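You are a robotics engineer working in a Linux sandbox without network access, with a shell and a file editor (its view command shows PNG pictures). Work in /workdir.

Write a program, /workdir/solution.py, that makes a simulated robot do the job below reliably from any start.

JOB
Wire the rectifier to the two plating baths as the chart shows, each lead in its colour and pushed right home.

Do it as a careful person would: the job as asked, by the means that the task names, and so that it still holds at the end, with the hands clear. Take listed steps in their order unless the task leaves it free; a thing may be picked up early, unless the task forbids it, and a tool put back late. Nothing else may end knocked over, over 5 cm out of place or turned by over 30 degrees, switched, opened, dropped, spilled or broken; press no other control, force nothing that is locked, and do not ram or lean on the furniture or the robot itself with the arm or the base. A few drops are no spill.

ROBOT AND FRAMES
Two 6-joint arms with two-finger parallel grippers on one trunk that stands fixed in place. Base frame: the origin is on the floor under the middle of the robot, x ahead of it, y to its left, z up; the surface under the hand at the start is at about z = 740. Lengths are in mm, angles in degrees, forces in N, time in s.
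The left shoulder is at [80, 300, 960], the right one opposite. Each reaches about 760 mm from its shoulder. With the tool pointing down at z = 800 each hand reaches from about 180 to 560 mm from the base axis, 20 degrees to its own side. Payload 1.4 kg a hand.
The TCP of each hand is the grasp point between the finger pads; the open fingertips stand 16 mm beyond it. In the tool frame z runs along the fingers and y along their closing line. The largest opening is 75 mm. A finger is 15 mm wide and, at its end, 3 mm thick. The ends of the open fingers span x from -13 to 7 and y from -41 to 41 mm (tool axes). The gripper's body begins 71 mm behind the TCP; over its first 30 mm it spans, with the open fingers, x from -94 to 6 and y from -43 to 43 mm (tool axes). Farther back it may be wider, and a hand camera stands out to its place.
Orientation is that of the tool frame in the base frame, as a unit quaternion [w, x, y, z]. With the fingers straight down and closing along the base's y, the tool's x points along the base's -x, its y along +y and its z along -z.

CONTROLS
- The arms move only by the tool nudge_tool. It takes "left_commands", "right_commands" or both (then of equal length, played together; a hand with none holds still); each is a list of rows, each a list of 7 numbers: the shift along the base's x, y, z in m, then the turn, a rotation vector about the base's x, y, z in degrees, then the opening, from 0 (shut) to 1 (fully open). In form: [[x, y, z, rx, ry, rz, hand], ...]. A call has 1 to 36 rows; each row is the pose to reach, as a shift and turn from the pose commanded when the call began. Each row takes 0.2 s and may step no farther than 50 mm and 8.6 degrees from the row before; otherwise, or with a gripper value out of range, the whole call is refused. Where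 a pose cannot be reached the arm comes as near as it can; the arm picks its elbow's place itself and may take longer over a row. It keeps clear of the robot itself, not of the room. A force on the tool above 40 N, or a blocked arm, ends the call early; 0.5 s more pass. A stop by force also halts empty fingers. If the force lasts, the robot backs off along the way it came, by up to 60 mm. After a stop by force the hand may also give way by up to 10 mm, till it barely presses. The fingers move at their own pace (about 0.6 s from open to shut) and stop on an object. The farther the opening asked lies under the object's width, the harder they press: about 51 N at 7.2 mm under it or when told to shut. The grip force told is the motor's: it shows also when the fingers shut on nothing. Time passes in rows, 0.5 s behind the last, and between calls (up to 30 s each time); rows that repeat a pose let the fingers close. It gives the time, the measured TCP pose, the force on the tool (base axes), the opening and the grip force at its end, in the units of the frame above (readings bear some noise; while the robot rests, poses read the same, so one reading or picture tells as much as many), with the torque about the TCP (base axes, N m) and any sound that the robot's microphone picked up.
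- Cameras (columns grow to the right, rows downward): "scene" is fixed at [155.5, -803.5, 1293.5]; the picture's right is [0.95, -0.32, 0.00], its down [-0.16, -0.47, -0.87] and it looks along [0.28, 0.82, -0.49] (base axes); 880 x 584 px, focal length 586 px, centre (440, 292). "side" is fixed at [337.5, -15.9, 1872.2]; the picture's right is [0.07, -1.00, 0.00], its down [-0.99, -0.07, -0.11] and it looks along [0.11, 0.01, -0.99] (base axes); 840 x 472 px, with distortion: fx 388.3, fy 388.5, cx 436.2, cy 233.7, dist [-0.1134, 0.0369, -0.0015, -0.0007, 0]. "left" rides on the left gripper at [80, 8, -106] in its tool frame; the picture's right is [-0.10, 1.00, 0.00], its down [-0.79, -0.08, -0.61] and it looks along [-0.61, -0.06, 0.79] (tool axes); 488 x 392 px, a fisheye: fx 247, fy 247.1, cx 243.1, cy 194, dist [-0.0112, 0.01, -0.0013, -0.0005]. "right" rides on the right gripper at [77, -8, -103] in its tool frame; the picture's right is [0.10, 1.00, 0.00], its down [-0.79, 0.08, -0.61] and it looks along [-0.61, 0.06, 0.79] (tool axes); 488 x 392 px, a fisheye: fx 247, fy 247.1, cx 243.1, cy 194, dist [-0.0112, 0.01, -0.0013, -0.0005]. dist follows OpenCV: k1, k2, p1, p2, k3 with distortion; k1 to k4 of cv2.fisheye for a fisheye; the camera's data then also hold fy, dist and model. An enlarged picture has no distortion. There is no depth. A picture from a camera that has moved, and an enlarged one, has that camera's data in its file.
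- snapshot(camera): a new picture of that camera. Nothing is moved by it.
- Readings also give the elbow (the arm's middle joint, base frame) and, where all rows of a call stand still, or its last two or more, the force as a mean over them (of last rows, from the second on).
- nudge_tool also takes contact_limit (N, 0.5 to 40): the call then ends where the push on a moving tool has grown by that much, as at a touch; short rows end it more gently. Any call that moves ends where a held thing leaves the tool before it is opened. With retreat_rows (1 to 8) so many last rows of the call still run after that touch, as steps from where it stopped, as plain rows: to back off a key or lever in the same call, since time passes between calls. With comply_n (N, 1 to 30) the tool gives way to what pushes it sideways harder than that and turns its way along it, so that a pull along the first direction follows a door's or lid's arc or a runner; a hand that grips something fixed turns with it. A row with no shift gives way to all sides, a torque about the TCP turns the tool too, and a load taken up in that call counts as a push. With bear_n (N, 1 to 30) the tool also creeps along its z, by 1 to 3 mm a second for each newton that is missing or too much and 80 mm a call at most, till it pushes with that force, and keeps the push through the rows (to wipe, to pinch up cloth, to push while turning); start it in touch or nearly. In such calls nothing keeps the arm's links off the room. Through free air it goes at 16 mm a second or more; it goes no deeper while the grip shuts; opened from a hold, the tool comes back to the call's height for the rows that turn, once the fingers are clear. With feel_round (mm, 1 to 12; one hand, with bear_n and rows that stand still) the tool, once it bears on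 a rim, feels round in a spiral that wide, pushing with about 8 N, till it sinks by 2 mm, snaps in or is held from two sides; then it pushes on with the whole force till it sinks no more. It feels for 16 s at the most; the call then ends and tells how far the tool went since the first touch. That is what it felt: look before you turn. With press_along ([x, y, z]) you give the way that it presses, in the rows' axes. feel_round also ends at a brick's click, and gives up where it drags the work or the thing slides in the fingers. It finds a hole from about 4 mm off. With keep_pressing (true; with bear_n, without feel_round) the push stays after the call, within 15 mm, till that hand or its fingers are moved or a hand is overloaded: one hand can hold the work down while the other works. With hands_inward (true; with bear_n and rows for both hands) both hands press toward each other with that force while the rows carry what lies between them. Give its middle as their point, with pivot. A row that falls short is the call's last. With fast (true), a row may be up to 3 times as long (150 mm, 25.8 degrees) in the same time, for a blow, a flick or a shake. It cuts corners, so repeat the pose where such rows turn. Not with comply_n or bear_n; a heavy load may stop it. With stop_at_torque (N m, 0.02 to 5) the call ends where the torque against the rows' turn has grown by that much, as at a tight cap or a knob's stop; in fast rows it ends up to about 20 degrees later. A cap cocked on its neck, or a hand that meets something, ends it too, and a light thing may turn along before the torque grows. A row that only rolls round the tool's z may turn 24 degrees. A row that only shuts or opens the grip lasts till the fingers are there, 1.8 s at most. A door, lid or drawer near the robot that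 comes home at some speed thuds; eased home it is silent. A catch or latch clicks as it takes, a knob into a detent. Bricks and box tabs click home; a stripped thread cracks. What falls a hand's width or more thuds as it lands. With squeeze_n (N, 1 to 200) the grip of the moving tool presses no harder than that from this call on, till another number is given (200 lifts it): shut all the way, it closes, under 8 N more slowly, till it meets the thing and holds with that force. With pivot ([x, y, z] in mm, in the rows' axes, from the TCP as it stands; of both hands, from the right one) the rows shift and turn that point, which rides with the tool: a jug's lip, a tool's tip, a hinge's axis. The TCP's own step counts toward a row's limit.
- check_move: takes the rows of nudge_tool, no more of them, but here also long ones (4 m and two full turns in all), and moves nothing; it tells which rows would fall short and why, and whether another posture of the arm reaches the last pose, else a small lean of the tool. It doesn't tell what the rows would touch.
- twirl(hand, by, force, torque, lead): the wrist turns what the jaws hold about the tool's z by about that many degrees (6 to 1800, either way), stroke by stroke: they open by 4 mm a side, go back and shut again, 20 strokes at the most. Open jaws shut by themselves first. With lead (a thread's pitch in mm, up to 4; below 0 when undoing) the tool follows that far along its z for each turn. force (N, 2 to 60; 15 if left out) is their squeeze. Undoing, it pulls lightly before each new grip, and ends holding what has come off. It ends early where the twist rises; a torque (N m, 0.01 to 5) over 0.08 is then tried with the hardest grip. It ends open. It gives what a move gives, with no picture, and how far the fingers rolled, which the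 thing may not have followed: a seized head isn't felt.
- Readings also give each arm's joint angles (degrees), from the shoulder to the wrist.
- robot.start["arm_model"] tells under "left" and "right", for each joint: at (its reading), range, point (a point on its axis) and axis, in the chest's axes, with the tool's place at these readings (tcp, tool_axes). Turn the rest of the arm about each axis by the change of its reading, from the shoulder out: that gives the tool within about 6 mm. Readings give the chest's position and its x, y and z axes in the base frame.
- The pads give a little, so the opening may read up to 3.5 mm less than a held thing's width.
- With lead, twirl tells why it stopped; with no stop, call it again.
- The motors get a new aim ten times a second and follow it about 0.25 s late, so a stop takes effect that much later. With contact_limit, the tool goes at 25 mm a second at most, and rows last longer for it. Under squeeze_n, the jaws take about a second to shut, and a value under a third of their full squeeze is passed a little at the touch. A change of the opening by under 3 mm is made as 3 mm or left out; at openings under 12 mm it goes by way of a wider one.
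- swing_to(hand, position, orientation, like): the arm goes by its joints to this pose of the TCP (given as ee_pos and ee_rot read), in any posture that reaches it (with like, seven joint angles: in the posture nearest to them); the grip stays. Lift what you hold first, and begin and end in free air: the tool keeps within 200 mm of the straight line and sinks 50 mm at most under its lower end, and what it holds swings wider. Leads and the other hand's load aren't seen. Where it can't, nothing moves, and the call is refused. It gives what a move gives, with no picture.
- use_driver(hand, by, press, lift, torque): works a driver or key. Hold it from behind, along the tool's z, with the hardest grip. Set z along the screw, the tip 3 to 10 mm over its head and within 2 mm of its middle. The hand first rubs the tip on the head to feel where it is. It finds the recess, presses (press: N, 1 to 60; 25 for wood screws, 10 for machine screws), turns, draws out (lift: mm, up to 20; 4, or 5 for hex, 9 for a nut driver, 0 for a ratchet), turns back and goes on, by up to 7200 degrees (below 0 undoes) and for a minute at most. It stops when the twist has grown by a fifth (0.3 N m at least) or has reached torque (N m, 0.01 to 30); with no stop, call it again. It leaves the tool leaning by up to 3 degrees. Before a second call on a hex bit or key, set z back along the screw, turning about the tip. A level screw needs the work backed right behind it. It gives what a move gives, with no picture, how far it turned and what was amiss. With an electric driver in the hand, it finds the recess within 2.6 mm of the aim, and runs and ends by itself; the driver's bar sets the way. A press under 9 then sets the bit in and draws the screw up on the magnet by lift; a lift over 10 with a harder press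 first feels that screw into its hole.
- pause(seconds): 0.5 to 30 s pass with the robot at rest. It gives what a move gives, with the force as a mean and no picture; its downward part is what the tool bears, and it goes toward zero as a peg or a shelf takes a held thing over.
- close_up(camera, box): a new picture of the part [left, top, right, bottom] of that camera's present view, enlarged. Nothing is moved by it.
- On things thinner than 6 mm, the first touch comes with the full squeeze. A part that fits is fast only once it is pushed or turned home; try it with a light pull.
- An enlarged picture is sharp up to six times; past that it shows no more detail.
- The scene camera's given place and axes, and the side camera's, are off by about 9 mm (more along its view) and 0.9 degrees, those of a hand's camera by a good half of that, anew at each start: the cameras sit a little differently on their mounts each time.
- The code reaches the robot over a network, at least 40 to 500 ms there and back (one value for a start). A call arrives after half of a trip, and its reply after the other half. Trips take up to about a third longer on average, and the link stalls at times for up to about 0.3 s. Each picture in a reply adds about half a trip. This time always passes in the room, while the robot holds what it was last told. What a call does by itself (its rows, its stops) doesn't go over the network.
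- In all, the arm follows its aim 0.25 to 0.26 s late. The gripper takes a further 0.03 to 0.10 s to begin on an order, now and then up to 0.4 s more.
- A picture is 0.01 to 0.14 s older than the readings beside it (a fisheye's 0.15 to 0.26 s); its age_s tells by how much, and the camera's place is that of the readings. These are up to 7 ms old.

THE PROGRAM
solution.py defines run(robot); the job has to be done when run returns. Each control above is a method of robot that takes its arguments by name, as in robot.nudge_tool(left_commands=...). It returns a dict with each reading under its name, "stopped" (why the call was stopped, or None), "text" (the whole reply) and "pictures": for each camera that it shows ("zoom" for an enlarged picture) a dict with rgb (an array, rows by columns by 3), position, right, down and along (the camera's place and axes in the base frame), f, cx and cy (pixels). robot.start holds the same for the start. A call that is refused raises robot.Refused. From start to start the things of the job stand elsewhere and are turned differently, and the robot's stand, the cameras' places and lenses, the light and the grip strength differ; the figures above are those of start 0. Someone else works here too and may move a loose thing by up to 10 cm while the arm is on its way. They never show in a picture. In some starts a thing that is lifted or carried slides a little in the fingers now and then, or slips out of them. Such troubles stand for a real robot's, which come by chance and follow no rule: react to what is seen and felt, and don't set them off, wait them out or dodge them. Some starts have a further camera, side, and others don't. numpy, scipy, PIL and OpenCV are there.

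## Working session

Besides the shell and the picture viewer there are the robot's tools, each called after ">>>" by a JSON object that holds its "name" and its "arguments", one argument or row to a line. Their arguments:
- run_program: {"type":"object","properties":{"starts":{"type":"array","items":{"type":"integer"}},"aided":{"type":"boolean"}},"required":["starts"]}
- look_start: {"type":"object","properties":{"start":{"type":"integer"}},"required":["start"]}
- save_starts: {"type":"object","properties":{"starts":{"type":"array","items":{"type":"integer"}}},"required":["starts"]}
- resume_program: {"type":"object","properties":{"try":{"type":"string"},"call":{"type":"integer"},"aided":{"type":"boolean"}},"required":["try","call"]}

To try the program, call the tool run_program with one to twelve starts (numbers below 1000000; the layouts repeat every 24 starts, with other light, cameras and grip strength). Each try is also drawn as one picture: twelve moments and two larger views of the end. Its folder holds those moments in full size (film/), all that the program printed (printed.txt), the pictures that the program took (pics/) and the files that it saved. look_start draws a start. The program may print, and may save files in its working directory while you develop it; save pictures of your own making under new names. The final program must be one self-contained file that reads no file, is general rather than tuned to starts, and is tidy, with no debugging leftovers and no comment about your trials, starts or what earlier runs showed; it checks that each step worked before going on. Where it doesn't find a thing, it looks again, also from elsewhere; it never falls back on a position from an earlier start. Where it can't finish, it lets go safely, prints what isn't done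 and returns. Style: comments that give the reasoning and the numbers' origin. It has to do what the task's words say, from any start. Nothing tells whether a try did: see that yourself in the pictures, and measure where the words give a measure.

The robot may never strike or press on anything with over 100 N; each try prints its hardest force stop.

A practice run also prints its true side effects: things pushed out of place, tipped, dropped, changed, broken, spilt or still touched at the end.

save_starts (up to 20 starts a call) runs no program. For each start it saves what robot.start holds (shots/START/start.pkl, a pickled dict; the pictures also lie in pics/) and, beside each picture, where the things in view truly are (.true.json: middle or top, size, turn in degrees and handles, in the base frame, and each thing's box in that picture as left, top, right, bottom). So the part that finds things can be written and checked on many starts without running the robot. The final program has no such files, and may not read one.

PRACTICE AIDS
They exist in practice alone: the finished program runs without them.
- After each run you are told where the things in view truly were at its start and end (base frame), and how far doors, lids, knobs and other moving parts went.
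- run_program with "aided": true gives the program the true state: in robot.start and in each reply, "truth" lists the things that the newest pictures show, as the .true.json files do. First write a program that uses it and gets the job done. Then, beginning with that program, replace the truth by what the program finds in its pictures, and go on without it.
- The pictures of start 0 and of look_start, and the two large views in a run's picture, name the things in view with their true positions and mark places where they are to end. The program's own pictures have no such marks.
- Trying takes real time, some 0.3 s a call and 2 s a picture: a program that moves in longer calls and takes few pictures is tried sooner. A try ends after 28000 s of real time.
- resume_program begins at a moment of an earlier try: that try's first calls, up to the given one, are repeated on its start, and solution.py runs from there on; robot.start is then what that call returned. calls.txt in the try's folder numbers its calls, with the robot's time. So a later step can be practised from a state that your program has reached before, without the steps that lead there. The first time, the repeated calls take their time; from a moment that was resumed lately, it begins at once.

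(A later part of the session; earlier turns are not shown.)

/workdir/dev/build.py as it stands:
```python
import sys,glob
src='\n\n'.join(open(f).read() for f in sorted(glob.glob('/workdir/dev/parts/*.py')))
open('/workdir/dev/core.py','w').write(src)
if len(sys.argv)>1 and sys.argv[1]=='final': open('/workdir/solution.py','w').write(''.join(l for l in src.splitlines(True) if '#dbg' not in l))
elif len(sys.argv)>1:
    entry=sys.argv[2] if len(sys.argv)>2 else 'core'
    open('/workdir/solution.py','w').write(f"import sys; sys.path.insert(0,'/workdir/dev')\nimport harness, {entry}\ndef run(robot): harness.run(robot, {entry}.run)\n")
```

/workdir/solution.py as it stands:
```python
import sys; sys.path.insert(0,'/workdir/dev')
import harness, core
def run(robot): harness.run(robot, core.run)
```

```bash
cd /workdir; cat dev/parts/h_job.py
```

```text
# ---------------------------------------------------------------------------------------------------
# Choosing the next step
# ---------------------------------------------------------------------------------------------------
# One end of a lead (None if it is not in sight), the socket for it, the lead's other end, and how
# little this is wished for now.
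Task = namedtuple("Task", "plug socket mate cost")
# How a task is taken on. The way is "plug", or else one that only brings the plug to a better place:
# "draw" takes the whole lead along to one side, "shift" takes the plug by its body, "tug" by its cord.
# The handle is the plug, or a stand-in for it on the cord.
Plan = namedtuple("Plan", "task way arm handle hold cost")
# A plan that was begun, and the opening at which the fingers stopped, if it came to that.
Attempt = namedtuple("Attempt", "plan width")


class Planner:
    """Decides from the latest map of the bench which end to take next, and how."""

    def __init__(self, room):
        self.room, self.row, self.seated = room, room.row, room.seated
        self.attempts = []
        self.last_seen = {}     # for each colour with two leads, where the ends of each were
        self.bench = None

    def attempts_at(self, handle):
        return [attempt for attempt in self.attempts if attempt.plan.handle.colour == handle.colour
                and distance(attempt.plan.handle.middle, handle.middle) < 30]

    def plan(self, task, way, arm, handle, hold, effort):
        """What has failed at a place is liked less, most of all with the same hand and in the same way."""
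        setbacks = sum(5 if (old.way, old.arm) == (way, arm) else 1.5 for old, _ in self.attempts_at(handle))
        return Plan(task, way, arm, handle, hold, task.cost + (effort + hold_cost(hold) + setbacks) / 2)

    def choose(self, bench):
        self.bench = bench
        loose = [plug for colour in COLOURS for plug in bench.plugs(
            colour, sum(kind == colour and name not in self.seated for name, (kind, _) in SOCKETS.items()))]
        print('   loose', *[f'{p.colour[0]}({self.row.before(p.middle):.0f},{p.middle[1]:.0f},h{heading_of(p.axis):.0f},{p.score:.2f})' for p in loose])  #dbg
        loose = [plug for plug in loose if plug.score > 0.68 or not self.attempts_at(plug)]     # faint ones get one go
        tasks = [task for colour in COLOURS for task in self.tasks(colour, loose)]
        tasks = [task._replace(cost=task.cost + self.lateness(task, tasks)) for task in tasks]
        plans = [plan for task in tasks for plan in self.plans(task)]
        if not plans:
            raise Trouble("no loose plug is in sight and in reach")
        for p in sorted(plans, key=lambda plan: plan.cost)[:4]: print('   plan', p.way, p.handle.middle[:2].round(), p.task.socket, p.arm.hand, tuple(p.hold), round(p.cost, 1))  #dbg
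        return min(plans, key=lambda plan: plan.cost)

    def plug_in(self, name):
        return Plug(SOCKETS[name][0], self.row.socket(name) - BODY_HALF * self.row.inward, self.row.inward, 1.0)

    def tasks(self, colour, loose):
        """What may be done next with the leads of a colour."""
        lines = sorted((sorted(line[1:], key=lambda name: SOCKETS[name][1]) for line in CHART
                        if line[0] == colour and not set(line[1:]) <= set(self.seated)),
                       key=lambda line: SOCKETS[line[0]][1])
        fresh = [line for line in lines if not set(line) & set(self.seated)]
        begun = {PARTNER[name]: self.plug_in(name) for line in lines for name in line if name in self.seated}
        plugs = [plug for plug in loose if plug.colour == colour]
        ends = plugs + list(begun.values())
        leads, doubt = self.pair_up(colour, plugs, ends) if len(lines) > 1 else ([ends] * (len(ends) == 2), 0)
        # The lead farther right takes the line farther right, and so do its ends, so that cords do not cross.
        choices = []
        for lead in sorted(leads, key=lambda lead: sum(self.row.leftward(plug.middle) for plug in lead)):
            rest = [(lead[0], name, end) for name, end in begun.items() if lead[1] is end]
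            if not rest and fresh:
                lead = sorted(lead, key=lambda plug: self.row.leftward(plug.middle))
                rest = zip(lead, fresh.pop(0), lead[::-1])
            choices += rest
        tasks = [Task(*choice, doubt) for choice in choices]
        for end in ends:
            if not any(end is paired for lead in leads for paired in lead):
                tasks.append(Task(None, next((name for name in begun if begun[name] is end), lines[0][0]), end, 0))
        return tasks

    def sorted_place(self, task):
        """How far to the left the rectifier's end of this lead and its bath's end should lie beforehand.

        The first is nearly level with its socket, as far as the second stays 90 mm from the bench's end.
        """
        side = np.sign(SOCKETS[task.socket][1])
        inner = np.clip(SOCKETS[PARTNER[task.socket]][1] - 20 * side, -60, 60)
        return inner, inner + side * (CORD_LENGTH + 2 * TAIL)

    def needs_drawing(self, task):
        """Whether this is the bath's end of a loose lead that still reaches into the other bath's side."""
        if task.socket not in BATH_SOCKETS or PARTNER[task.socket] in self.seated or len(self.attempts) >= 10:
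            return False
        inner, outer = self.sorted_place(task)
        return (inner - self.row.leftward(task.mate.middle)) * np.sign(outer) > 45

    def lateness(self, task, tasks):
        """The reasons to leave an end till later.

        A plug that is carried back over a cord which lies across its own hooks the two together. So the
        leads are first drawn lengthwise to their own sides. Then the rectifier is filled from the outside
        in and the baths from the inside out, which lays no cord across a plug that has yet to be taken.
        A plug in a socket also bars the hand from plugs that lie under it.
        """
        if task.plug is None:
            return 0
        before, left = self.row.before(task.plug.middle), SOCKETS[task.socket][1]
        if self.needs_drawing(task):
            return -25 - before / 25
        barring = any(other is not task and other.plug and self.row.before(other.plug.middle) < 75
                      and abs(self.row.leftward(other.plug.middle) - left) < 80 for other in tasks)
        return abs(left) / (12 if task.socket in BATH_SOCKETS else -12) + before / 80 + 16 * barring

    def pair_up(self, colour, plugs, ends):
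        """Which ends of two leads of one colour belong together, and how much doubt there is of it."""
        traced = {}
        for i, plug in enumerate(plugs):
            for j, cost in enumerate(self.bench.cord_costs(plug, ends)):
                traced.setdefault((min(i, j), max(i, j)), []).append(cost)
        costs = {(i, j): np.mean(both_ways) + self.change(colour, ends[i], ends[j])
                 for (i, j), both_ways in traced.items() if i != j}
        options = [[a, b] for a, b in itertools.combinations(costs, 2) if len({*a, *b}) == 4]
        options = sorted((sum(map(costs.get, option)), option)
                         for option in options or [[pair] for pair in costs if len(costs) > 1 or costs[pair] < 70])
        print('   pairs', colour, {k: (round(float(np.mean(traced[k]))), round(float(v))) for k, v in costs.items()}, [round(float(o[0])) for o in options])  #dbg
        if not options:
            return [], 0
        leads = [[ends[k] for k in pair] for pair in options[0][1]]
        doubt = 30 * ramp(options[1][0] - options[0][0], 15, 0) if len(options) > 1 else 0
        if len(leads) == 2 and not doubt:
            self.last_seen[colour] = np.array([[plug.middle for plug in lead] for lead in leads])
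        return leads, doubt

    def change(self, colour, *ends):
        """How far two ends must have strayed if they are one of the leads as last seen.

        Curled and crossing cords mislead the eye, so this counts for more than their look: a stray of
        40 mm as much as a cord that cannot be followed at all. A plug in a socket does not stray.
        """
        weights = np.array([1 if end.middle[2] < PLUG_Z + 10 else 100 for end in ends])
        strays = [weights * np.linalg.norm([end.middle for end in ends] - order, axis=1)
                  for lead in self.last_seen.get(colour, []) for order in (lead, lead[::-1])]
        return min((25 * np.log1p(stray / 10).sum() for stray in strays), default=0)

    def moved(self, plug, place):
        """Keeps track of an end that the robot itself has moved."""
        if plug.colour in self.last_seen:
            ends = self.last_seen[plug.colour]
            ends[np.linalg.norm(ends - plug.middle, axis=-1) < 5] = place

    def plans(self, task):
        if task.plug is None:
            return self.hauls(task)
        way, holds = ("draw", SHIFTING_HOLDS) if self.needs_drawing(task) else ("plug", PLUGGING_HOLDS)
        plans = [*self.grasps(task, way, task.plug, holds), *self.grasps(task, "shift", task.plug, SHIFTING_HOLDS, 9)]
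        return plans if any(plan.cost < task.cost + 7 for plan in plans) else plans + self.tugs(task)

    def grasps(self, task, way, handle, holds, effort=0.0):
        for arm in self.room.rig.arms:
            reach = Plugging(self.room, arm, task.socket).cost if way in ("plug", "draw") else 0
            hold = find_hold(self.room, arm, handle, holds) if reach < np.inf else None
            if hold:
                yield self.plan(task, way, arm, handle, hold, effort + reach)

    def stretches(self, end, longest):
        """Every 20 mm along the cord from an end, while it is on the bench: the length, spot and direction."""
        for walked, spots, steps, costs in self.bench.walk_cord(end):
            if walked > longest or costs[0] > 5 + walked / 30 or self.row.before(spots[0]) > BenchMap.DEPTH:
                return
            if walked % 20 == 0:
                yield walked, np.r_[spots[0, :2], PLUG_Z], steps[0]

    def tugs(self, task):
        """Plans to take a plug that the fingers cannot get at by a bare stretch of its cord."""
        plans = []
        for walked, spot, onward in self.stretches(task.plug, 200):
            handle = task.plug._replace(middle=spot - SET_BACK * onward, axis=-onward)
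            plans += self.grasps(task, "tug", handle, CORD_HOLDS, 12 + walked / 80 + 20 * self.bench.clutter(spot))
        return plans

    def hauls(self, task):
        """Plans to bring an unseen plug to light by its cord, which is followed from the other end.

        One that hangs over the edge is fetched at once, before other cords are laid across its own. One
        that is only hidden may yet turn up, and is left to the last.
        """
        stretches, plans = list(self.stretches(task.mate, CORD_LENGTH - 40)), []
        for walked, spot, onward in stretches[6:]:      # from a socket, a cord needs 120 mm to reach the bench
            hanging = self.row.before(stretches[-1][1]) > BenchMap.DEPTH - 22
            handle, plug = (task.mate._replace(middle=spot + length * onward, axis=onward)
                            for length in (SET_BACK, CORD_LENGTH + TAIL - walked))
            plans += self.grasps(task._replace(plug=plug, cost=-50 if hanging else 60), "tug", handle, CORD_HOLDS,
                                 (CORD_LENGTH - walked) / 20 + 20 * self.bench.clutter(spot))
        return plans

    def spots_nearby(self, plan, hold):
        """Yields places in mid-bench for a held handle: their cost, the handle there and its plug."""
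        task, row = plan.task, self.row
        tcp, tool = plan.arm.pose()
        heading, overhang = heading_of(-tool[:, 0]) - hold.yaw, distance(task.plug.middle, plan.handle.middle)
        for before, aside, swing in itertools.product(range(110, 201, 30), range(-320, 321, 40), range(-180, 180, 30)):
            handle = task.plug._replace(middle=row.place(before, row.leftward(tcp) + aside, BODY_RADIUS),
                                        axis=level(heading + swing))
            plug = handle._replace(middle=handle.middle + overhang * handle.axis)
            toward_mate = task.mate.middle - handle.middle
            taut = task.mate.middle[2] > PLUG_Z + 10 and np.linalg.norm(toward_mate) > CORD_LENGTH - 30 - overhang
            if 105 < row.before(plug.middle) < 215 and abs(row.leftward(plug.middle)) < 560 and not taut:
                # A cord that leaves toward its other end is hardly bent, and will not spring away.
                yield abs(aside) / 150 + abs(swing) / 90 + unit(toward_mate) @ plug.axis, handle, plug

    def spots_aside(self, task):
        """The same for a lead that is drawn out. The leads keep their order, but come away from the panels."""
        row, outer = self.row, self.sorted_place(task)[1]
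        lane = 90 + 0.55 * row.before(task.plug.middle)
        for before, swing in itertools.product(range(70, 236, 15), (0, 20, -20)):
            plug = task.plug._replace(middle=row.place(before, outer, BODY_RADIUS),
                                      axis=level(row.heading + 90 * np.sign(outer) + swing))
            under_cord = max(self.bench.clutter(plug.middle - back * plug.axis) for back in (30, 60, 90))
            yield abs(before - lane) / 40 + abs(swing) / 20 + 20 * under_cord, plug, plug

    def bare_spot(self, plan, hold):
        """Where to lay a held handle so that its plug lies clear and can be taken to its socket."""
        task, arm = plan.task, plan.arm
        spots = self.spots_aside(task) if plan.way == "draw" else self.spots_nearby(plan, hold)
        takers = [taker for taker in self.room.rig.arms if Plugging(self.room, taker, task.socket).cost < np.inf]
        fallback = None
        for _, handle, plug in sorted(spots, key=lambda spot: spot[0] + 20 * self.bench.clutter(spot[2].middle)):
            if find_hold(self.room, arm, handle, [hold]):
                # Once it is let go, its cord may swing the plug round a little.
                swung = [plug._replace(axis=level(heading_of(plug.axis) + more)) for more in (-15, 15)]
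                if any(all(find_hold(self.room, taker, each, PLUGGING_HOLDS[:1]) for each in swung)
                       for taker in takers):
                    return handle
                fallback = fallback or handle
        if fallback is None:
            raise Trouble("there is no place to lay the plug down")
        return fallback


# ---------------------------------------------------------------------------------------------------
# The job
# ---------------------------------------------------------------------------------------------------
class Job:
    ROUNDS = 36         # ten plugs, and room for shifting, slips and misses

    def __init__(self, rig, row):
        self.rig, self.row = rig, row
        self.seated = {}    # the sockets that have their plug, and whether it is right home
        self.room = Room(rig, row, self.seated)
        self.planner = Planner(self.room)

    def run(self):
        for round_number in range(self.ROUNDS):
            try:
                if self.rig.popped or len(self.seated) == len(SOCKETS):
                    self.inspect()
                if len(self.seated) == len(SOCKETS):
                    return
                self.carry_out(self.planner.choose(self.look_over(round_number)))
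            except Trouble as trouble:
                print(f"Starting this step over: {trouble}.")
                for arm in self.rig.arms:
                    self.let_go(arm)

    def look_over(self, round_number):
        """Maps the bench, from a slightly different place each time so that nothing stays hidden."""
        spread = (280, 250, 310)[round_number % 3]
        self.raise_hands(lambda arm: (self.row.place(200, spread * arm.side, 290), attitude(0, 10)))
        self.rig.rest()
        return BenchMap(self.row, [arm.look_at(self.row.place(135, left * arm.side, 0), 180)
                                   for arm in self.rig.arms for left in (130, 430)])

    def carry_out(self, plan):
        other = self.rig.other(plan.arm)
        self.room.move(other, *other.parking(), 75)
        hold = self.pick(plan)
        plugging = Plugging(self.room, plan.arm, plan.task.socket)
        try:
            if plan.way == "plug" and plugging.insert():
                self.seated[plugging.name] = False
            else:
                self.lay_down(plan, hold)
        finally:
            self.planner.moved(plan.task.plug, self.planner.plug_in(plugging.name).middle
                               if plugging.name in self.seated else np.r_[plan.arm.pose()[0][:2], PLUG_Z])
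        if plugging.name in self.seated:
            self.note(plugging.name, plugging.make_sure(plugging.look()))

    def note(self, name, home):
        if home is None:
            del self.seated[name]
            print(f"There is no plug in {name}.")
        else:
            self.seated[name] = home
            print(f"The {SOCKETS[name][0]} plug is {'home' if home else 'short of home'} in {name}.")

    def inspect(self):
        """Looks at every plug again, since work on later leads may have tugged at earlier ones."""
        for arm in self.rig.arms:
            self.raise_hands(Arm.parking)
            for name in [name for name in SOCKETS if name in self.seated and (SOCKETS[name][1] + 1) * arm.side > 0]:
                self.room.move(arm, *arm.parking(), arm.opening)
                plugging = Plugging(self.room, arm, name)
                self.note(name, plugging.make_sure(plugging.look_from(55)))
        self.rig.popped = False

    # ---- fetching
    def pick(self, plan):
        arm, handle, hold = plan.arm, plan.handle, plan.hold
        holds = holds_cord if plan.way == "tug" else holds_plug
        widths = [width for _, width in self.planner.attempts_at(handle) if width is not None]
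        self.planner.attempts.append(Attempt(plan, None))
        arm.grip(OPENING)
        self.room.move(arm, *holding_pose(handle, hold, HOVER), OPENING)
        if plan.way != "tug":
            handle = self.look_closer(arm, handle)
            hold = find_hold(self.room, arm, handle, sorted(
                (other for other in (PLUGGING_HOLDS if plan.way == "plug" else SHIFTING_HOLDS)
                 if other.tilt == hold.tilt and abs(other.yaw - hold.yaw) < 45), key=hold_cost))
            if not hold:
                raise Trouble(f"there is no room to take the {handle.colour} plug")
        arm.settle(*holding_pose(handle, hold, 16), UP, 1.2)
        # If a cord alongside was caught last time, the fingers stay above it. After a miss, for a cord,
        # and where a roll leaves one finger high, they bear on the bench, which rules out errors of height.
        lift = 3.5 if widths and widths[-1] > 13 else 0.0
        arm.glide(*holding_pose(handle, hold, lift), 5)
        if not lift and (plan.way == "tug" or abs(hold.roll) > 10 or widths and widths[-1] < 10):
            arm.press([(*holding_pose(handle, hold, -2), -3 * UP)])
        print('   down', attitude(heading_of(handle.axis), 0).T @ (arm.pose()[0] - holding_pose(handle, hold, lift)[0]) * [-1, 1, -1], tuple(hold), lift)  #dbg
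        arm.grip(0)
        self.planner.attempts[-1] = Attempt(plan, arm.width)
        print('   shut', attitude(heading_of(handle.axis), 0).T @ (arm.pose()[0] - holding_pose(handle, hold, lift)[0]) * [-1, 1, -1], arm.width)  #dbg
        # Drawing the plug back as it rises slips it out from under any cord that lies across it. Even
        # with a poor hold that is worth doing, as the plug then lies differently for the next try.
        tcp, tool = holding_pose(handle, hold, 6)
        drawn = (tcp - 30 * handle.axis - max(0.0, 30 * -handle.axis @ self.row.inward) * self.row.inward, tool)
        if not self.room.admits(arm, *drawn, 12):
            drawn = (tcp, tool)
        raised = (drawn[0] + holding_pose(handle, hold, HOVER)[0] - tcp, tool)
        path = arm.line(arm.pose(), drawn, 10)
        if not holds(arm):
            arm.follow(path)
            check_held(arm, holds)
            path = []
        lead_along(arm, path + arm.line(drawn, raised, 15))
        check_held(arm, holds)
        return hold

    def look_closer(self, arm, plug):
        """The plug as the hand above it sees it."""
        self.rig.rest()
        view = arm.look_at(plug.middle, 60)
        seen = find_lying_plug(view, tints(view, plug.middle), plug.colour, plug.middle, 12,
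                               heading_of(plug.axis) + np.arange(-20, 21, 10))
        print('   hover', seen.middle - plug.middle, round(wrap(heading_of(seen.axis) - heading_of(plug.axis)), 1), round(seen.score, 2)); DBG('hover', view, seen)  #dbg
        if seen.score < 0.5:
            raise Trouble(f"the {plug.colour} plug is not where it was seen")
        # The view is flat, so an error in the hand's height looks like a shift along the bench. The
        # plug is taken to be on the line of sight, near where the map has it.
        ray = unit(seen.middle - view.place)
        return seen._replace(middle=seen.middle + np.clip(0.8 * (plug.middle - seen.middle) @ ray, -5, 3) * ray)

    def lay_down(self, plan, hold):
        arm, hold = plan.arm, Hold(hold.tilt, 180 * round(hold.yaw / 180), 0)
        spot = self.planner.bare_spot(plan, hold)
        print('   lay down', spot.middle, heading_of(spot.axis))  #dbg
        tcp, tool = holding_pose(spot, hold)
        if self.row.before(plan.task.plug.middle) > BenchMap.DEPTH:
            # A plug that still hung over the edge would drag its cord back, so it is hoisted right up.
            top = self.row.place(70, self.row.leftward(0.7 * arm.pose()[0] + 0.3 * tcp), 200)
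            lead_along(arm, self.room.first_clear(arm, [arm.line(arm.pose(), (top, tool), 20)], arm.width))
        if plan.way == "draw":
            carry(self.room, arm, tcp, tool, self.row.before(spot.middle))
            mate = plan.task.mate
            self.planner.moved(mate, spot.middle + (CORD_LENGTH + 2 * TAIL) * unit(mate.middle - spot.middle))
        else:
            carry(self.room, arm, tcp, tool)
        arm.glide(*holding_pose(spot, hold, 2.5), 10)
        arm.grip(OPENING)
        arm.glide(*holding_pose(spot, hold, HOVER))

    # ---- clearing off
    def raise_hands(self, pose_for):
        """The hand that is farther out on its own side goes first, and so makes room for the other."""
        for arm in sorted(self.rig.arms, key=lambda arm: arm.side * (arm.pose()[0] - pose_for(arm)[0])[1]):
            self.room.move(arm, *pose_for(arm), max(arm.opening, OPENING))

    def let_go(self, arm):
        """Sets down whatever a hand still holds, and lifts it off the bench. Each part is tried regardless."""
        tcp, tool = arm.pose()
        if arm.opening == 0 and arm.width > 1 and tcp[2] > BENCH + 35:
            with contextlib.suppress(Trouble):
                for height in (tcp[2] - BENCH, 25):
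                    arm.glide(self.row.place(max(self.row.before(tcp), 110), self.row.leftward(tcp), height), tool, 10)
        with contextlib.suppress(Trouble):
            arm.grip(max(arm.opening, OPENING))
        tcp = arm.pose()[0]
        if tcp[2] < BENCH + 70:
            with contextlib.suppress(Trouble):
                arm.glide(tcp + HOVER * unit(np.cross(tool[:, 1], np.cross(UP, tool[:, 1]))), tool)


def run(robot):
    rig, seated = Rig(robot), {}
    try:
        job = Job(rig, Survey(rig).run())
        seated = job.seated
        job.run()
        job.raise_hands(Arm.parking)
    except Trouble as trouble:
        print(f"Stopped: {trouble}.")
    undone = [name for name in SOCKETS if not seated.get(name)]
    print(f"Not done: no plug is right home in {', '.join(undone)}." if undone else "All five leads are plugged in.")
```

```bash
cd /workdir; cat dev/parts/a_head.py dev/parts/e_room.py dev/parts/f_hold.py dev/parts/g_plug.py
```

```text
"""Wires the rectifier to the two plating baths with five banana-plug leads.

The arms first calibrate themselves on the row of sockets and on the plugs. Then, end by end, one
hand takes a plug from behind and holds it before its socket, the other hand's camera looks on from
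the side, and the plug is lined up and pushed straight in until it snaps home.

Lengths are in mm and forces in N. Headings, tilts and rolls are in degrees, joint angles in radians.
"""
import contextlib
import itertools
from collections import namedtuple

import cv2
import numpy as np
from scipy import ndimage
from scipy.optimize import least_squares
from scipy.spatial.distance import cdist
from scipy.spatial.transform import Rotation

# ---------------------------------------------------------------------------------------------------
# The things of the job. Their sizes were triangulated from hand-camera pictures; where they stand is
# found anew in each run.
# ---------------------------------------------------------------------------------------------------
BENCH = 740.0

# The three units are screwed down with their panels in one plane. Each socket: its colour and how
# far it lies to the left of the rectifier's middle.
SOCKETS = {
    "degreasing anode": ("red", 321.5), "degreasing work": ("black", 251.3),
    "A+": ("red", 112.5), "A-": ("black", 56.25), "B+": ("red", 0.0), "B-": ("black", -56.25),
    "temp": ("yellow", -112.5),
    "gold probe": ("yellow", -238.0), "gold work": ("black", -296.3), "gold anode": ("red", -354.6),
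}
# The rectifier, the baths and their lids as boxes: right and left end, set-back from the panels, height.
BOXES = ((-147, 147, 0, 136), (203, 370, 0, 97), (-395, -198, 0, 97), (226, 347, 8, 130), (-357, -236, 8, 130))
SOCKET_HEIGHT = 45.5
DISC_RADIUS = 11.2      # the coloured disc round each hole

# The lines of the chart: the lead's colour and the two sockets that it joins.
CHART = (
    ("red", "A+", "degreasing anode"),
    ("black", "A-", "degreasing work"),
    ("red", "B+", "gold anode"),
    ("black", "B-", "gold work"),
    ("yellow", "temp", "gold probe"),
)
COLOURS = ("red", "black", "yellow")
PARTNER = {a: b for _, *ends in CHART for a, b in (ends, ends[::-1])}
BATH_SOCKETS = {line[2] for line in CHART}

# A plug, measured from the middle of its square body: the body is 30 x 12 x 12, the pin 18 x 4, and
# a sleeve of 10 leads into the cord.
BODY_HALF, BODY_RADIUS = 15.0, 6.0
PIN_LENGTH, PIN_RADIUS = 18.0, 2.0
TIP, TAIL = BODY_HALF + PIN_LENGTH, 25.0
CORD_LENGTH = 450.0
PLUG_Z = BENCH + BODY_RADIUS

DBG = lambda *a: None  #dbg
UP = np.array([0.0, 0.0, 1.0])
TOOL_DOWN = np.diag([-1.0, 1.0, -1.0])


class Trouble(Exception):
    """A step did not work; the message says which."""


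def unit(v):
    v = np.asarray(v, float)
    return v / np.linalg.norm(v, axis=-1, keepdims=True)


def distance(a, b):
    return float(np.linalg.norm(np.subtract(a, b)))


def turn(vector):
    """The rotation matrix of a rotation vector."""
    return cv2.Rodrigues(np.asarray(vector, float))[0]


def turn_vector(matrix):
    return Rotation.from_matrix(matrix).as_rotvec()


def wrap(degrees):
    return (degrees + 180.0) % 360.0 - 180.0


def level(heading):
    """The level unit vector with this heading."""
    return np.array([np.cos(np.radians(heading)), np.sin(np.radians(heading)), 0.0])


def heading_of(v):
    return float(np.degrees(np.arctan2(v[1], v[0])))


def attitude(heading, tilt, roll=0.0):
    """Tool axes with the fingers swung forward from straight down by tilt, then rolled about the heading."""
    h, t, r = np.radians([heading, tilt, roll])
    return turn([0, 0, h]) @ turn([r, 0, 0]) @ turn([0, -t, 0]) @ TOOL_DOWN


def round_kernel(size):
    return cv2.getStructuringElement(cv2.MORPH_ELLIPSE, (int(size) | 1, int(size) | 1))


def ramp(x, low, high):
    """0 at low, 1 at high, straight between."""
    return np.clip((x - low) / (high - low), 0.0, 1.0)
# ---------------------------------------------------------------------------------------------------
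# Room to move
# ---------------------------------------------------------------------------------------------------
def box_clearance(row, points, low, high):
    """How far points lie outside a box given as (before the panels, to the left, above the bench)."""
    local = np.stack([row.before(points), row.leftward(points), points[..., 2] - BENCH], -1)
    outside = np.maximum(low - local, local - high)
    return np.linalg.norm(np.maximum(outside, 0), axis=-1) + np.minimum(outside.max(-1), 0)


def unit_clearance(row, points):
    return np.min([box_clearance(row, points, (-200, right, -99), (-setback, left, height))
                   for right, left, setback, height in BOXES], 0)


def hand_points(arm, tcp, tool, opening):
    """Points along the hand's edges: fingers that flare to 37 mm thick, body, wrist, camera and motor."""
    inner = opening / 2
    edges = np.array([[(7, inner + 3.5, 16), (0, inner + 37, -60)], [(-9, inner + 3.5, 16), (-60, inner + 37, -66)],
                      [(-9, inner, 16), (-92, inner, -66)], [(0, inner + 37, -60), (-60, inner + 37, -66)],
                      [(6, 50, -72), (-94, 45, -72)], [(-44, 50, -90), (-44, 45, -200)],
                      [(-94, 20, -101), (-85, 20, -200)], [(0, 20, -110), (97, 22, -100)]])
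    half = np.linspace(edges[:, 0], edges[:, 1], 9).reshape(-1, 3)
    # The fifth joint's motor, 66 mm across, stands out from the wrist by 95 mm in the arm's plane. It
    # gets 6 mm more all round, since a unit's corner may poke in between the points.
    wrist = tcp + tool @ arm.chain.wrist
    across = unit(np.cross(UP, wrist - arm.chain.points[0]))
    outward = unit(np.cross(tool[:, 2], across))
    motor = np.array(list(itertools.product((50, 67, 84, 101), *[np.linspace(-39, 39, 6)] * 2)))
    return np.vstack([tcp + np.vstack([half, half * [1, -1, 1]]) @ tool.T,
                      wrist + motor @ [outward, across, np.cross(outward, across)]])


class Room:
    """What a hand must keep clear of: the units, the plugs in them, the robot's stand and the other arm."""

    STAND_FRONT, STAND_TOP = 182.0, 885.0   # of the slab under the arms, with the margin that the robot keeps
    LINK_RADIUS = 45.0

    def __init__(self, rig, row, seated):
        self.rig, self.row, self.seated = rig, row, seated

    def clearance(self, arm, tcp, tool, opening):
        points = hand_points(arm, tcp, tool, opening)
        gaps = [unit_clearance(self.row, points), np.max(points[:, ::2] - [self.STAND_FRONT, self.STAND_TOP], 1)]
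        for name in self.seated:
            middle = np.array([20, SOCKETS[name][1], SOCKET_HEIGHT])
            gaps.append(box_clearance(self.row, points, middle - [22, 8, 8], middle + [22, 8, 8]))
        return np.min(gaps)

    def admits(self, arm, tcp, tool, opening):
        return self.clearance(arm, tcp, tool, opening) > 2 and arm.reaches(tcp, tool)

    def _balls(self, arm, q, opening):
        joints = arm.chain.forward(q)[2]
        hand = hand_points(arm, *arm.pose((q, 0)), opening)
        links = np.linspace(joints[:4], joints[1:5], 7).reshape(-1, 3)
        return np.vstack([hand, links]), np.r_[np.zeros(len(hand)), np.full(len(links), self.LINK_RADIUS)]

    def gap_between_arms(self, arm, q, opening):
        other = self.rig.other(arm)
        mine, my_radii = self._balls(arm, q, opening)
        its, its_radii = self._balls(other, other.posture.q, other.width)
        return np.min(cdist(mine, its) - my_radii[:, None] - its_radii)

    def _free(self, arm, q, opening):
        pose = arm.pose((q, 0))
        return min(self.clearance(arm, *pose, opening), self.gap_between_arms(arm, q, opening) - 15,
                   hand_points(arm, *pose, opening)[:, 2].min() - BENCH - 25)

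    def first_clear(self, arm, paths, opening):
        """The first path that keeps 18 mm clear of everything, or as much as its ends do."""
        for path in paths:
            wanted = min(20, self._free(arm, arm.posture.q, opening), self._free(arm, path[-1], opening)) - 2
            if all(self._free(arm, q, opening) > wanted for q in path):
                return path
        raise Trouble(f"the {arm.hand} hand has no clear way")

    def move(self, arm, tcp, tool, opening):
        """Takes an empty hand to a pose: directly if that is clear, else over the top."""
        start, end = arm.pose(), (tcp, tool)
        there = distance(start[0], tcp) < 8 and distance(start[1], tool) < 0.05
        if there and opening == arm.opening and not arm.adrift:
            return

        def paths():
            yield arm.arc(start, end)
            for height, between in itertools.product((170, 240), (arm.arc, arm.line)):
                rise, sink = ((self.row.place(max(self.row.before(p), 120), self.row.leftward(p),
                                              max(p[2] - BENCH, height)), axes) for p, axes in (start, end))
                yield arm.line(start, rise) + between(rise, sink) + arm.line(sink, end)

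        arm.follow(self.first_clear(arm, paths(), max(opening, arm.width)), opening)
        if arm.adrift and tcp[2] > BENCH + 200:
            arm.swing(tcp, tool)
        if distance(arm.pose()[0], tcp) > 15:
            arm.adrift = True
            raise Trouble(f"the {arm.hand} hand fell short of its pose")
# ---------------------------------------------------------------------------------------------------
# Taking hold of a plug
# ---------------------------------------------------------------------------------------------------
# The fingers' front edges slope at 45 degrees. Tilted by 42 they stand nearly upright, which keeps
# them 8 mm off the rectifier's top edge, and the camera behind them still clears the bench.
TILT = 42.0
OPENING = 22.0      # 5 mm to spare on each side, yet narrow enough to get in between neighbours
HOVER = 55.0
SET_BACK = 10.5     # of the fingers' lowest corners behind the body's middle; 14 mm of it stay free

# How the hand stands to the plug. A yaw of 180 takes it from the pin's side.
Hold = namedtuple("Hold", "tilt yaw roll")


def hold_cost(hold):
    return (hold.roll / 16) ** 2 + (wrap(2 * hold.yaw) / 20) ** 2


# Where reach or a panel forbids a square hold, the fingers come askew and right the plug as they shut.
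PLUGGING_HOLDS = sorted((Hold(TILT, yaw, roll) for yaw in (0, 7, -7, 14, -14, 21, -21)
                         for roll in (0, 8, -8, 16, -16, 23, -23, 30, -30)), key=hold_cost)
SHIFTING_HOLDS = sorted((Hold(tilt, yaw + skew, roll) for tilt in (10, TILT) for yaw in (0, 180)
                         for skew in (0, 20, -20) for roll in (0, 16, -16, 30, -30)), key=hold_cost)
CORD_HOLDS = [hold for hold in SHIFTING_HOLDS if hold.roll == 0]


def holding_pose(plug, hold, lift=0.0):
    """The hand's pose that holds a lying plug, fingertips 1 mm over the bench, or lift mm back from there."""
    heading, yaw, roll = np.radians([heading_of(plug.axis), hold.yaw, hold.roll])
    frame = turn([0, 0, heading]) @ turn([roll, 0, 0]) @ turn([0, 0, yaw])
    tool = frame @ attitude(0, hold.tilt)
    # The fingers' lowest corners go as far past the plug's axis as the lower one has room for.
    depth = (BODY_RADIUS - 1 - 9.5 * abs(np.sin(roll))) / np.cos(roll)
    corner = plug.middle - (SET_BACK - 4) * plug.axis + frame @ [-4, 0, lift - depth]   # the pads bear 4 mm ahead
    return corner - tool @ Arm.FINGERTIPS.mean(0), tool


def find_hold(room, arm, plug, holds):
    return next((hold for hold in holds if all(room.admits(arm, *holding_pose(plug, hold, lift), OPENING)
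                                               for lift in (0, HOVER, HOVER / 2))), None)


def holds_plug(arm):
    """The 12 mm body reads 11 between the pads; a sleeve reads less, a cord caught with it more."""
    return 10.0 < arm.width < 12.3


def holds_cord(arm):
    return 1.0 < arm.width < 5.0


def check_held(arm, holds=holds_plug):
    if not holds(arm):
        raise Trouble(f"the {arm.hand} hand has no proper hold (opening {arm.width} mm)")


CARRY_BEFORE, CARRY_HEIGHT = 125.0, 78.0    # of the TCP: the pin passes over the plugs that are in


def lead_along(arm, path):
    """Follows a path with a lead in the hand, in stretches short enough to notice a snag in time.

    The arm gives way by 3 mm for each N, so a cord that goes taut gets 20 N at the most.
    """
    places = [arm.pose()[0]] + [arm.pose((q, 0))[0] for q in path]
    gone = np.cumsum([0] + [distance(a, b) for a, b in zip(places, places[1:])])
    back, first = [arm.posture.q] + path, 0
    for last in range(1, len(path) + 1):
        if last == len(path) or gone[last + 1] - gone[first] > 62:
            arm.follow(path[first:last])
            check_held(arm, lambda arm: arm.width > 1)
            print('   lag', round(distance(arm.pose()[0], places[last]), 1)) if distance(arm.pose()[0], places[last]) > 6 else 0  #dbg
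            if distance(arm.pose()[0], places[last]) > 14:
                arm.follow(back[max(0, first - 1):last][::-1])
                raise Trouble("the lead is caught on something")
            first = last


def carry(room, arm, tcp, tool, lane=CARRY_BEFORE):
    """Carries a lead's end to above a pose, low over the bench and by a lane between panels and stand."""
    row, start, end = room.row, arm.pose(), (np.r_[tcp[:2], BENCH + CARRY_HEIGHT], tool)

    def paths():
        for higher, farther, between in itertools.product((0, 40, 90), (0, 30, -20, 60), (arm.line, arm.arc)):
            on, off = ((row.place(lane + farther, row.leftward(p), CARRY_HEIGHT + higher), axes)
                       for p, axes in (start, end))
            if arm.reaches(*on):
                yield arm.line(start, on, 20) + between(on, off, 20) + arm.line(off, end, 20)
            else:
                yield between(start, off, 20) + arm.line(off, end, 20)

    lead_along(arm, room.first_clear(arm, paths(), arm.width))
# ---------------------------------------------------------------------------------------------------
# Plugging in
# ---------------------------------------------------------------------------------------------------
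# A plug in the fingers: its pin's tip in tool axes, and the tilt of the hand that sets the pin level.
Grip = namedtuple("Grip", "tip tilt")


def square_grip(tilt):
    return Grip(Arm.FINGERTIPS.mean(0) + attitude(0, tilt).T @ [TIP + SET_BACK, 0, BODY_RADIUS - 1], tilt)


class Plugging:
    """One arm at work on one socket, while the other arm's camera looks on."""

    STAND_OFF = 14.0    # from there the onlooker sees the pin against the white panel, beside the disc
    # Under a push the wrist bends, unseen by its readings: mm and degrees for each N.
    GIVE, NOD = 0.22, 0.07
    # A plug is home if it is seen to stand out by less than twice the scatter of that measure. If it
    # was also felt to go home, it may seem out by as much as a cord behind it can falsify its outline.
    SEEN_FLUSH, FELT_FLUSH = 0.8, 2.0

    def __init__(self, room, arm, name):
        self.room, self.row, self.rig = room, room.row, room.rig
        self.arm, self.onlooker = arm, room.rig.other(arm)
        self.name, self.colour, self.hole = name, SOCKETS[name][0], room.row.socket(name)
        self.axes = np.array([self.row.inward, self.row.left, UP])
        self.grip, self.flush = square_grip(TILT), self.SEEN_FLUSH
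        # Rolling the hand about the pin, toward its own shoulder, lets it reach farther across. A push
        # needs some reach beyond the pin's length. Each bath is served by the arm on its side.
        self.cost, other_bath = np.inf, name in BATH_SOCKETS and SOCKETS[name][1] * arm.side < 0
        for self.roll in np.array([0, -12, -24]) * arm.side:
            if not other_bath and arm.reaches(*self.pose(-80)) and arm.reaches(*self.pose(50)):
                self.cost = abs(self.roll) / 12 + distance(arm.chain.points[0], self.hole) / 200
                break

    def pose(self, depth, rock=0.0, height=0.0):
        """The hand's pose with the pin level, or rocked up about its tip, and that tip so deep in the hole."""
        tool = attitude(self.row.heading, self.grip.tilt + rock, self.roll)
        return self.hole + np.dot([depth, 0, height], self.axes) - tool @ self.grip.tip, tool

    def tip(self):
        """Where the readings put the pin's tip: how deep, and how far left of and above the hole."""
        tcp, tool = self.arm.pose()
        return self.axes @ (tcp + tool @ self.grip.tip - self.hole)

    def insert(self):
        """True once the held plug is in and let go; False with it still held, clear of the panel."""
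        gate = self.pose(47 - CARRY_BEFORE, height=20)
        carry(self.room, self.arm, *gate)
        check_held(self.arm)
        bare = self.look_from(55)
        for _ in range(3):
            if not self.line_up(bare):
                break
            if self.find_hole():
                self.push_home()
                return True
        self.arm.glide(*gate, 12)
        self.room.move(self.onlooker, *self.onlooker.parking(), 75)
        return False

    # ---- looking on
    def look(self):
        self.rig.rest()
        return self.onlooker.look_at(self.hole - 22 * self.row.inward, 45)

    def look_from(self, angle):
        """Looks from about that angle to the pin, and from high enough to see over the neighbouring plugs."""
        onlooker, room = self.onlooker, self.room
        for away, more in itertools.product((380, 430, 490), (0, 8, -8)):
            heading = self.row.heading - (angle + more) * onlooker.side
            tool = attitude(heading, 32)
            camera = self.hole - 22 * self.row.inward + away * unit(UP / 3 - level(heading))
            tcp = camera - tool @ (onlooker.mount[0] * [1, 0, 1])
            if (room.admits(onlooker, tcp, tool, 75)
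                    and room.gap_between_arms(onlooker, onlooker.joints_for(tcp, tool), 75) > 45):
                room.move(onlooker, tcp, tool, 75)
                return self.look()
        raise Trouble(f"the {onlooker.hand} hand has no place to look on from")

    def line_up(self, bare):
        """Holds the plug before its socket and measures how it sits in the fingers; False if too badly."""
        hole, colour, usual = self.hole, self.colour, square_grip(TILT)
        disc, clarity = find_disc(bare, tints(bare, hole), colour, self.row, hole)
        for _ in range(3):
            lead_along(self.arm, self.arm.line(self.arm.pose(), self.pose(-self.STAND_OFF), 8))
            view = self.look()
            check_held(self.arm)
            tint = tints(view, hole, 100) * newly_covered(view, bare, self.row)[..., None]
            if clarity > 0.5:
                view.place = view.place + hole - disc   # so the pin is measured against the socket itself
            tcp, tool = self.arm.pose()
            plane = (tool @ attitude(0, TILT).T).T[::2]     # ahead and up, midway between the pads
            plug = match_plug(view, tint, colour, tcp + tool @ usual.tip - TIP * plane[0], plane, 14,
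                              range(-48, 49, 6), 0.5, rear=4)
            angle = heading_of(plane @ plug.axis)
            plug = match_plug(view, tint, colour, plug.middle, plane, 1.6, angle + np.arange(-4, 4.1), 0.2, rear=4)
            assumed = self.grip
            self.grip = Grip(tool.T @ (plug.middle + TIP * plug.axis - tcp), TILT - heading_of(plane @ plug.axis))
            print('   held', attitude(0, TILT) @ (self.grip.tip - usual.tip), round(self.grip.tilt, 1), round(plug.score, 2), 'disc', disc - hole, round(clarity, 2), 'room', round(self.room.clearance(self.arm, *self.pose(PIN_LENGTH), 12), 1)); DBG('held', view, plug, hole)  #dbg
            # Two thirds of the pin are enough to hold the plug while the hand takes a better grip.
            if plug.score < 0.5 or abs(self.grip.tilt - TILT) > 14 or self.room.clearance(
                    self.arm, *self.pose(12), 12) < 0:
                return False
            if distance(self.grip.tip, assumed.tip) < 5:
                return True
        return False

    # ---- pushing
    def press(self, steps):
        """Steps of (depth, rock, force along the pin, to the left and upward)."""
        self.arm.press([(*self.pose(depth, rock), np.dot(force, self.axes)) for depth, rock, force in steps])
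        check_held(self.arm)

    def find_hole(self):
        """True once the pin is 6 mm in.

        The round tip finds the hole by itself from 1 mm off. From farther, it is led round on the disc
        under a light push, by a sideways force that grows until it overcomes friction.
        """
        self.arm.settle(*self.pose(-3), self.row.inward, 0.8)
        print('   lined', self.tip())  #dbg
        self.press([(depth, 0, [push, 0, 0]) for depth, push in ((-1.5, 0), (0, 0), (1.5, 1.5), (3, 3), (5, 4))])
        print('   touch', self.tip())  #dbg
        for sway in (0, 1.8, 2.5, 3.2, 4.0):
            depth = self.tip()[0]
            if depth > 6:
                break
            circle = [(depth - 1, 0, [2, *(sway * level(angle)[:2] * [1, 1.2])]) for angle in range(0, 360, 45) if sway]
            self.press(circle + [(depth + 1, 0, [4, 0, 0]), (depth + 4, 0, [5, 0, 0])])
            print('   sway', sway, self.tip())  #dbg
        return self.tip()[0] > 6

    def push_home(self):
        """Pushes a pin that is in its hole as far as it will go, and lets go whatever happens."""
        print('   in ', self.arm.hand, self.tip())  #dbg
        try:
            if self.rock_in():
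                self.flush = self.FELT_FLUSH
        except Trouble as trouble:
            print(f"The push at {self.name} was broken off: {trouble}.")
        # Leaving upward and back takes the fingers off the plug without touching its cord.
        self.arm.grip(OPENING + 4)
        tcp, tool = self.arm.pose()
        self.arm.glide(tcp + tool @ attitude(0, TILT).T @ [-25, 0, 45], tool, 12)

    def rock_in(self):
        """True once the plug is felt to be home.

        The pin slides freely for 12 mm. The rest is a tight fit that takes 12 to 21 N, so the push grows
        stroke by stroke, while the plug is rocked by 2 degrees so that it cannot jam. The snap comes
        short of home, so the strokes go on after it until one of them gains nothing.
        """
        depth, *aside = self.tip()
        self.grip = self.grip._replace(tip=self.grip.tip - self.arm.pose()[1].T @ (aside @ self.axes[1:]))
        self.rig.snapped, begun_in = False, depth > 14
        self.press([(d, 0, [6, 0, 0]) for d in np.linspace(depth, max(depth, 14), 4)])
        depth, push, home = self.tip()[0] - self.GIVE * 6, 9.0, False
        for stroke in range(14):
            steady = self.rig.snapped and push > 16 or begun_in and push > 21
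            push = push if steady else min(push + 2.5, 22 + stroke / 2)
            self.press([(depth + 1, rock + self.NOD * push, [push, 0, 0]) for rock in (-1, 0.5, 1.6, 0.3, -1, -2.3)])
            gain, depth = self.tip()[0] - self.GIVE * push - np.array([depth, 0])
            print('   push', push, self.tip() - [self.GIVE * push, 0, 0], self.arm.torque)  #dbg
            home = steady and gain < 0.4
            if home or unit_clearance(self.row, hand_points(self.arm, *self.pose(depth), 12)).min() < 1:
                break
        self.press([(depth, 0, [push / 2, 0, 0]), (depth, 0, [0, 0, 0])])
        return home

    # ---- checking
    def make_sure(self, view):
        """Whether the plug is right home, after up to two more pushes; None if it is not in at all."""
        out = self.measure(view)
        for _ in range(2):
            if out is None or self.is_flush(out):
                break
            self.push_again(max(out, 0.0))
            out = self.measure(self.look())
        return None if out is None else self.is_flush(out)

    def is_flush(self, out):
        return -2 * self.flush < out < self.flush

    def measure(self, view):
        """A cord may hide the plug or blur its outline, so a bad finding is checked from another angle."""
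        outs = [standing_out(view, self.row, self.name)]
        DBG('home', view, None)  #dbg
        if outs[0] is None or not self.is_flush(outs[0]):
            outs.append(standing_out(self.look_from(66), self.row, self.name))
        print('   out', self.name, [o and round(float(o), 1) for o in outs])  #dbg
        return min((out for out in outs if out is not None), key=abs, default=None)

    def push_again(self, out):
        """Takes a fresh grip on a plug that stands out; it lets the hand lean back a little more."""
        arm, depth = self.arm, PIN_LENGTH - out
        self.grip = square_grip(TILT + 2)
        above = self.pose(depth - 25, height=45)
        self.room.move(arm, *above, OPENING + 4)
        if arm.adrift:
            arm.swing(*above)
        arm.glide(*self.pose(depth - 1, height=15), 10)
        arm.settle(*self.pose(depth), self.row.left, 1.2)
        arm.grip(0)
        self.push_home()
```

```bash
cd /workdir; python3 dev/build.py dev; cat dev/o dev/chk.py | head -80
```

```text
#!/bin/bash
# dev/o RUN START [from to]: one line per round
awk -v a=${3:-0} -v b=${4:-9999} '$1>=a&&$1<=b' /workdir/runs/$1_start$2/out.txt | grep -v ' \(push\|sway\|touch\|lined\|down\|shut\|hover\|held\|pairs\|out\) \| in  \|snap\|is home' | awk '/ plan /{if(p)next;p=1} !/ plan /{p=0} 1' | sed 's/,0\.[0-9]*)/)/g' | cut -c1-170
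"""summary of runs: rounds, troubles, forces"""
import sys,re,glob
for d in sorted(sum((glob.glob(f'/workdir/runs/{a}*') for a in sys.argv[1:]),[]),key=lambda d:(d.split('_')[0],int(d.split('start')[1]))):
    t=open(d+'/out.txt').read();L=t.split('\n')
    F=[re.search(r'push (\d+)',L[i+1]).group(1) for i,l in enumerate(L) if 'heard: snap' in l and re.search(r'push (\d+)',L[i+1])]
    print(d.split('/')[-1],'home',t.count('is home in'),'laid',t.count('lay down'),'lined',t.count('lined'),'sways',len(re.findall(r'sway [1-9]',t)),'F',' '.join(F),'|',L[-2])
    for l in L:
        if re.search('Starting|Stopped|Not done|Error|REFUSED|NOTE|short of|no plug',l) or('>' in l and 'heard: snap' not in l): print('    ',l[:130])
```

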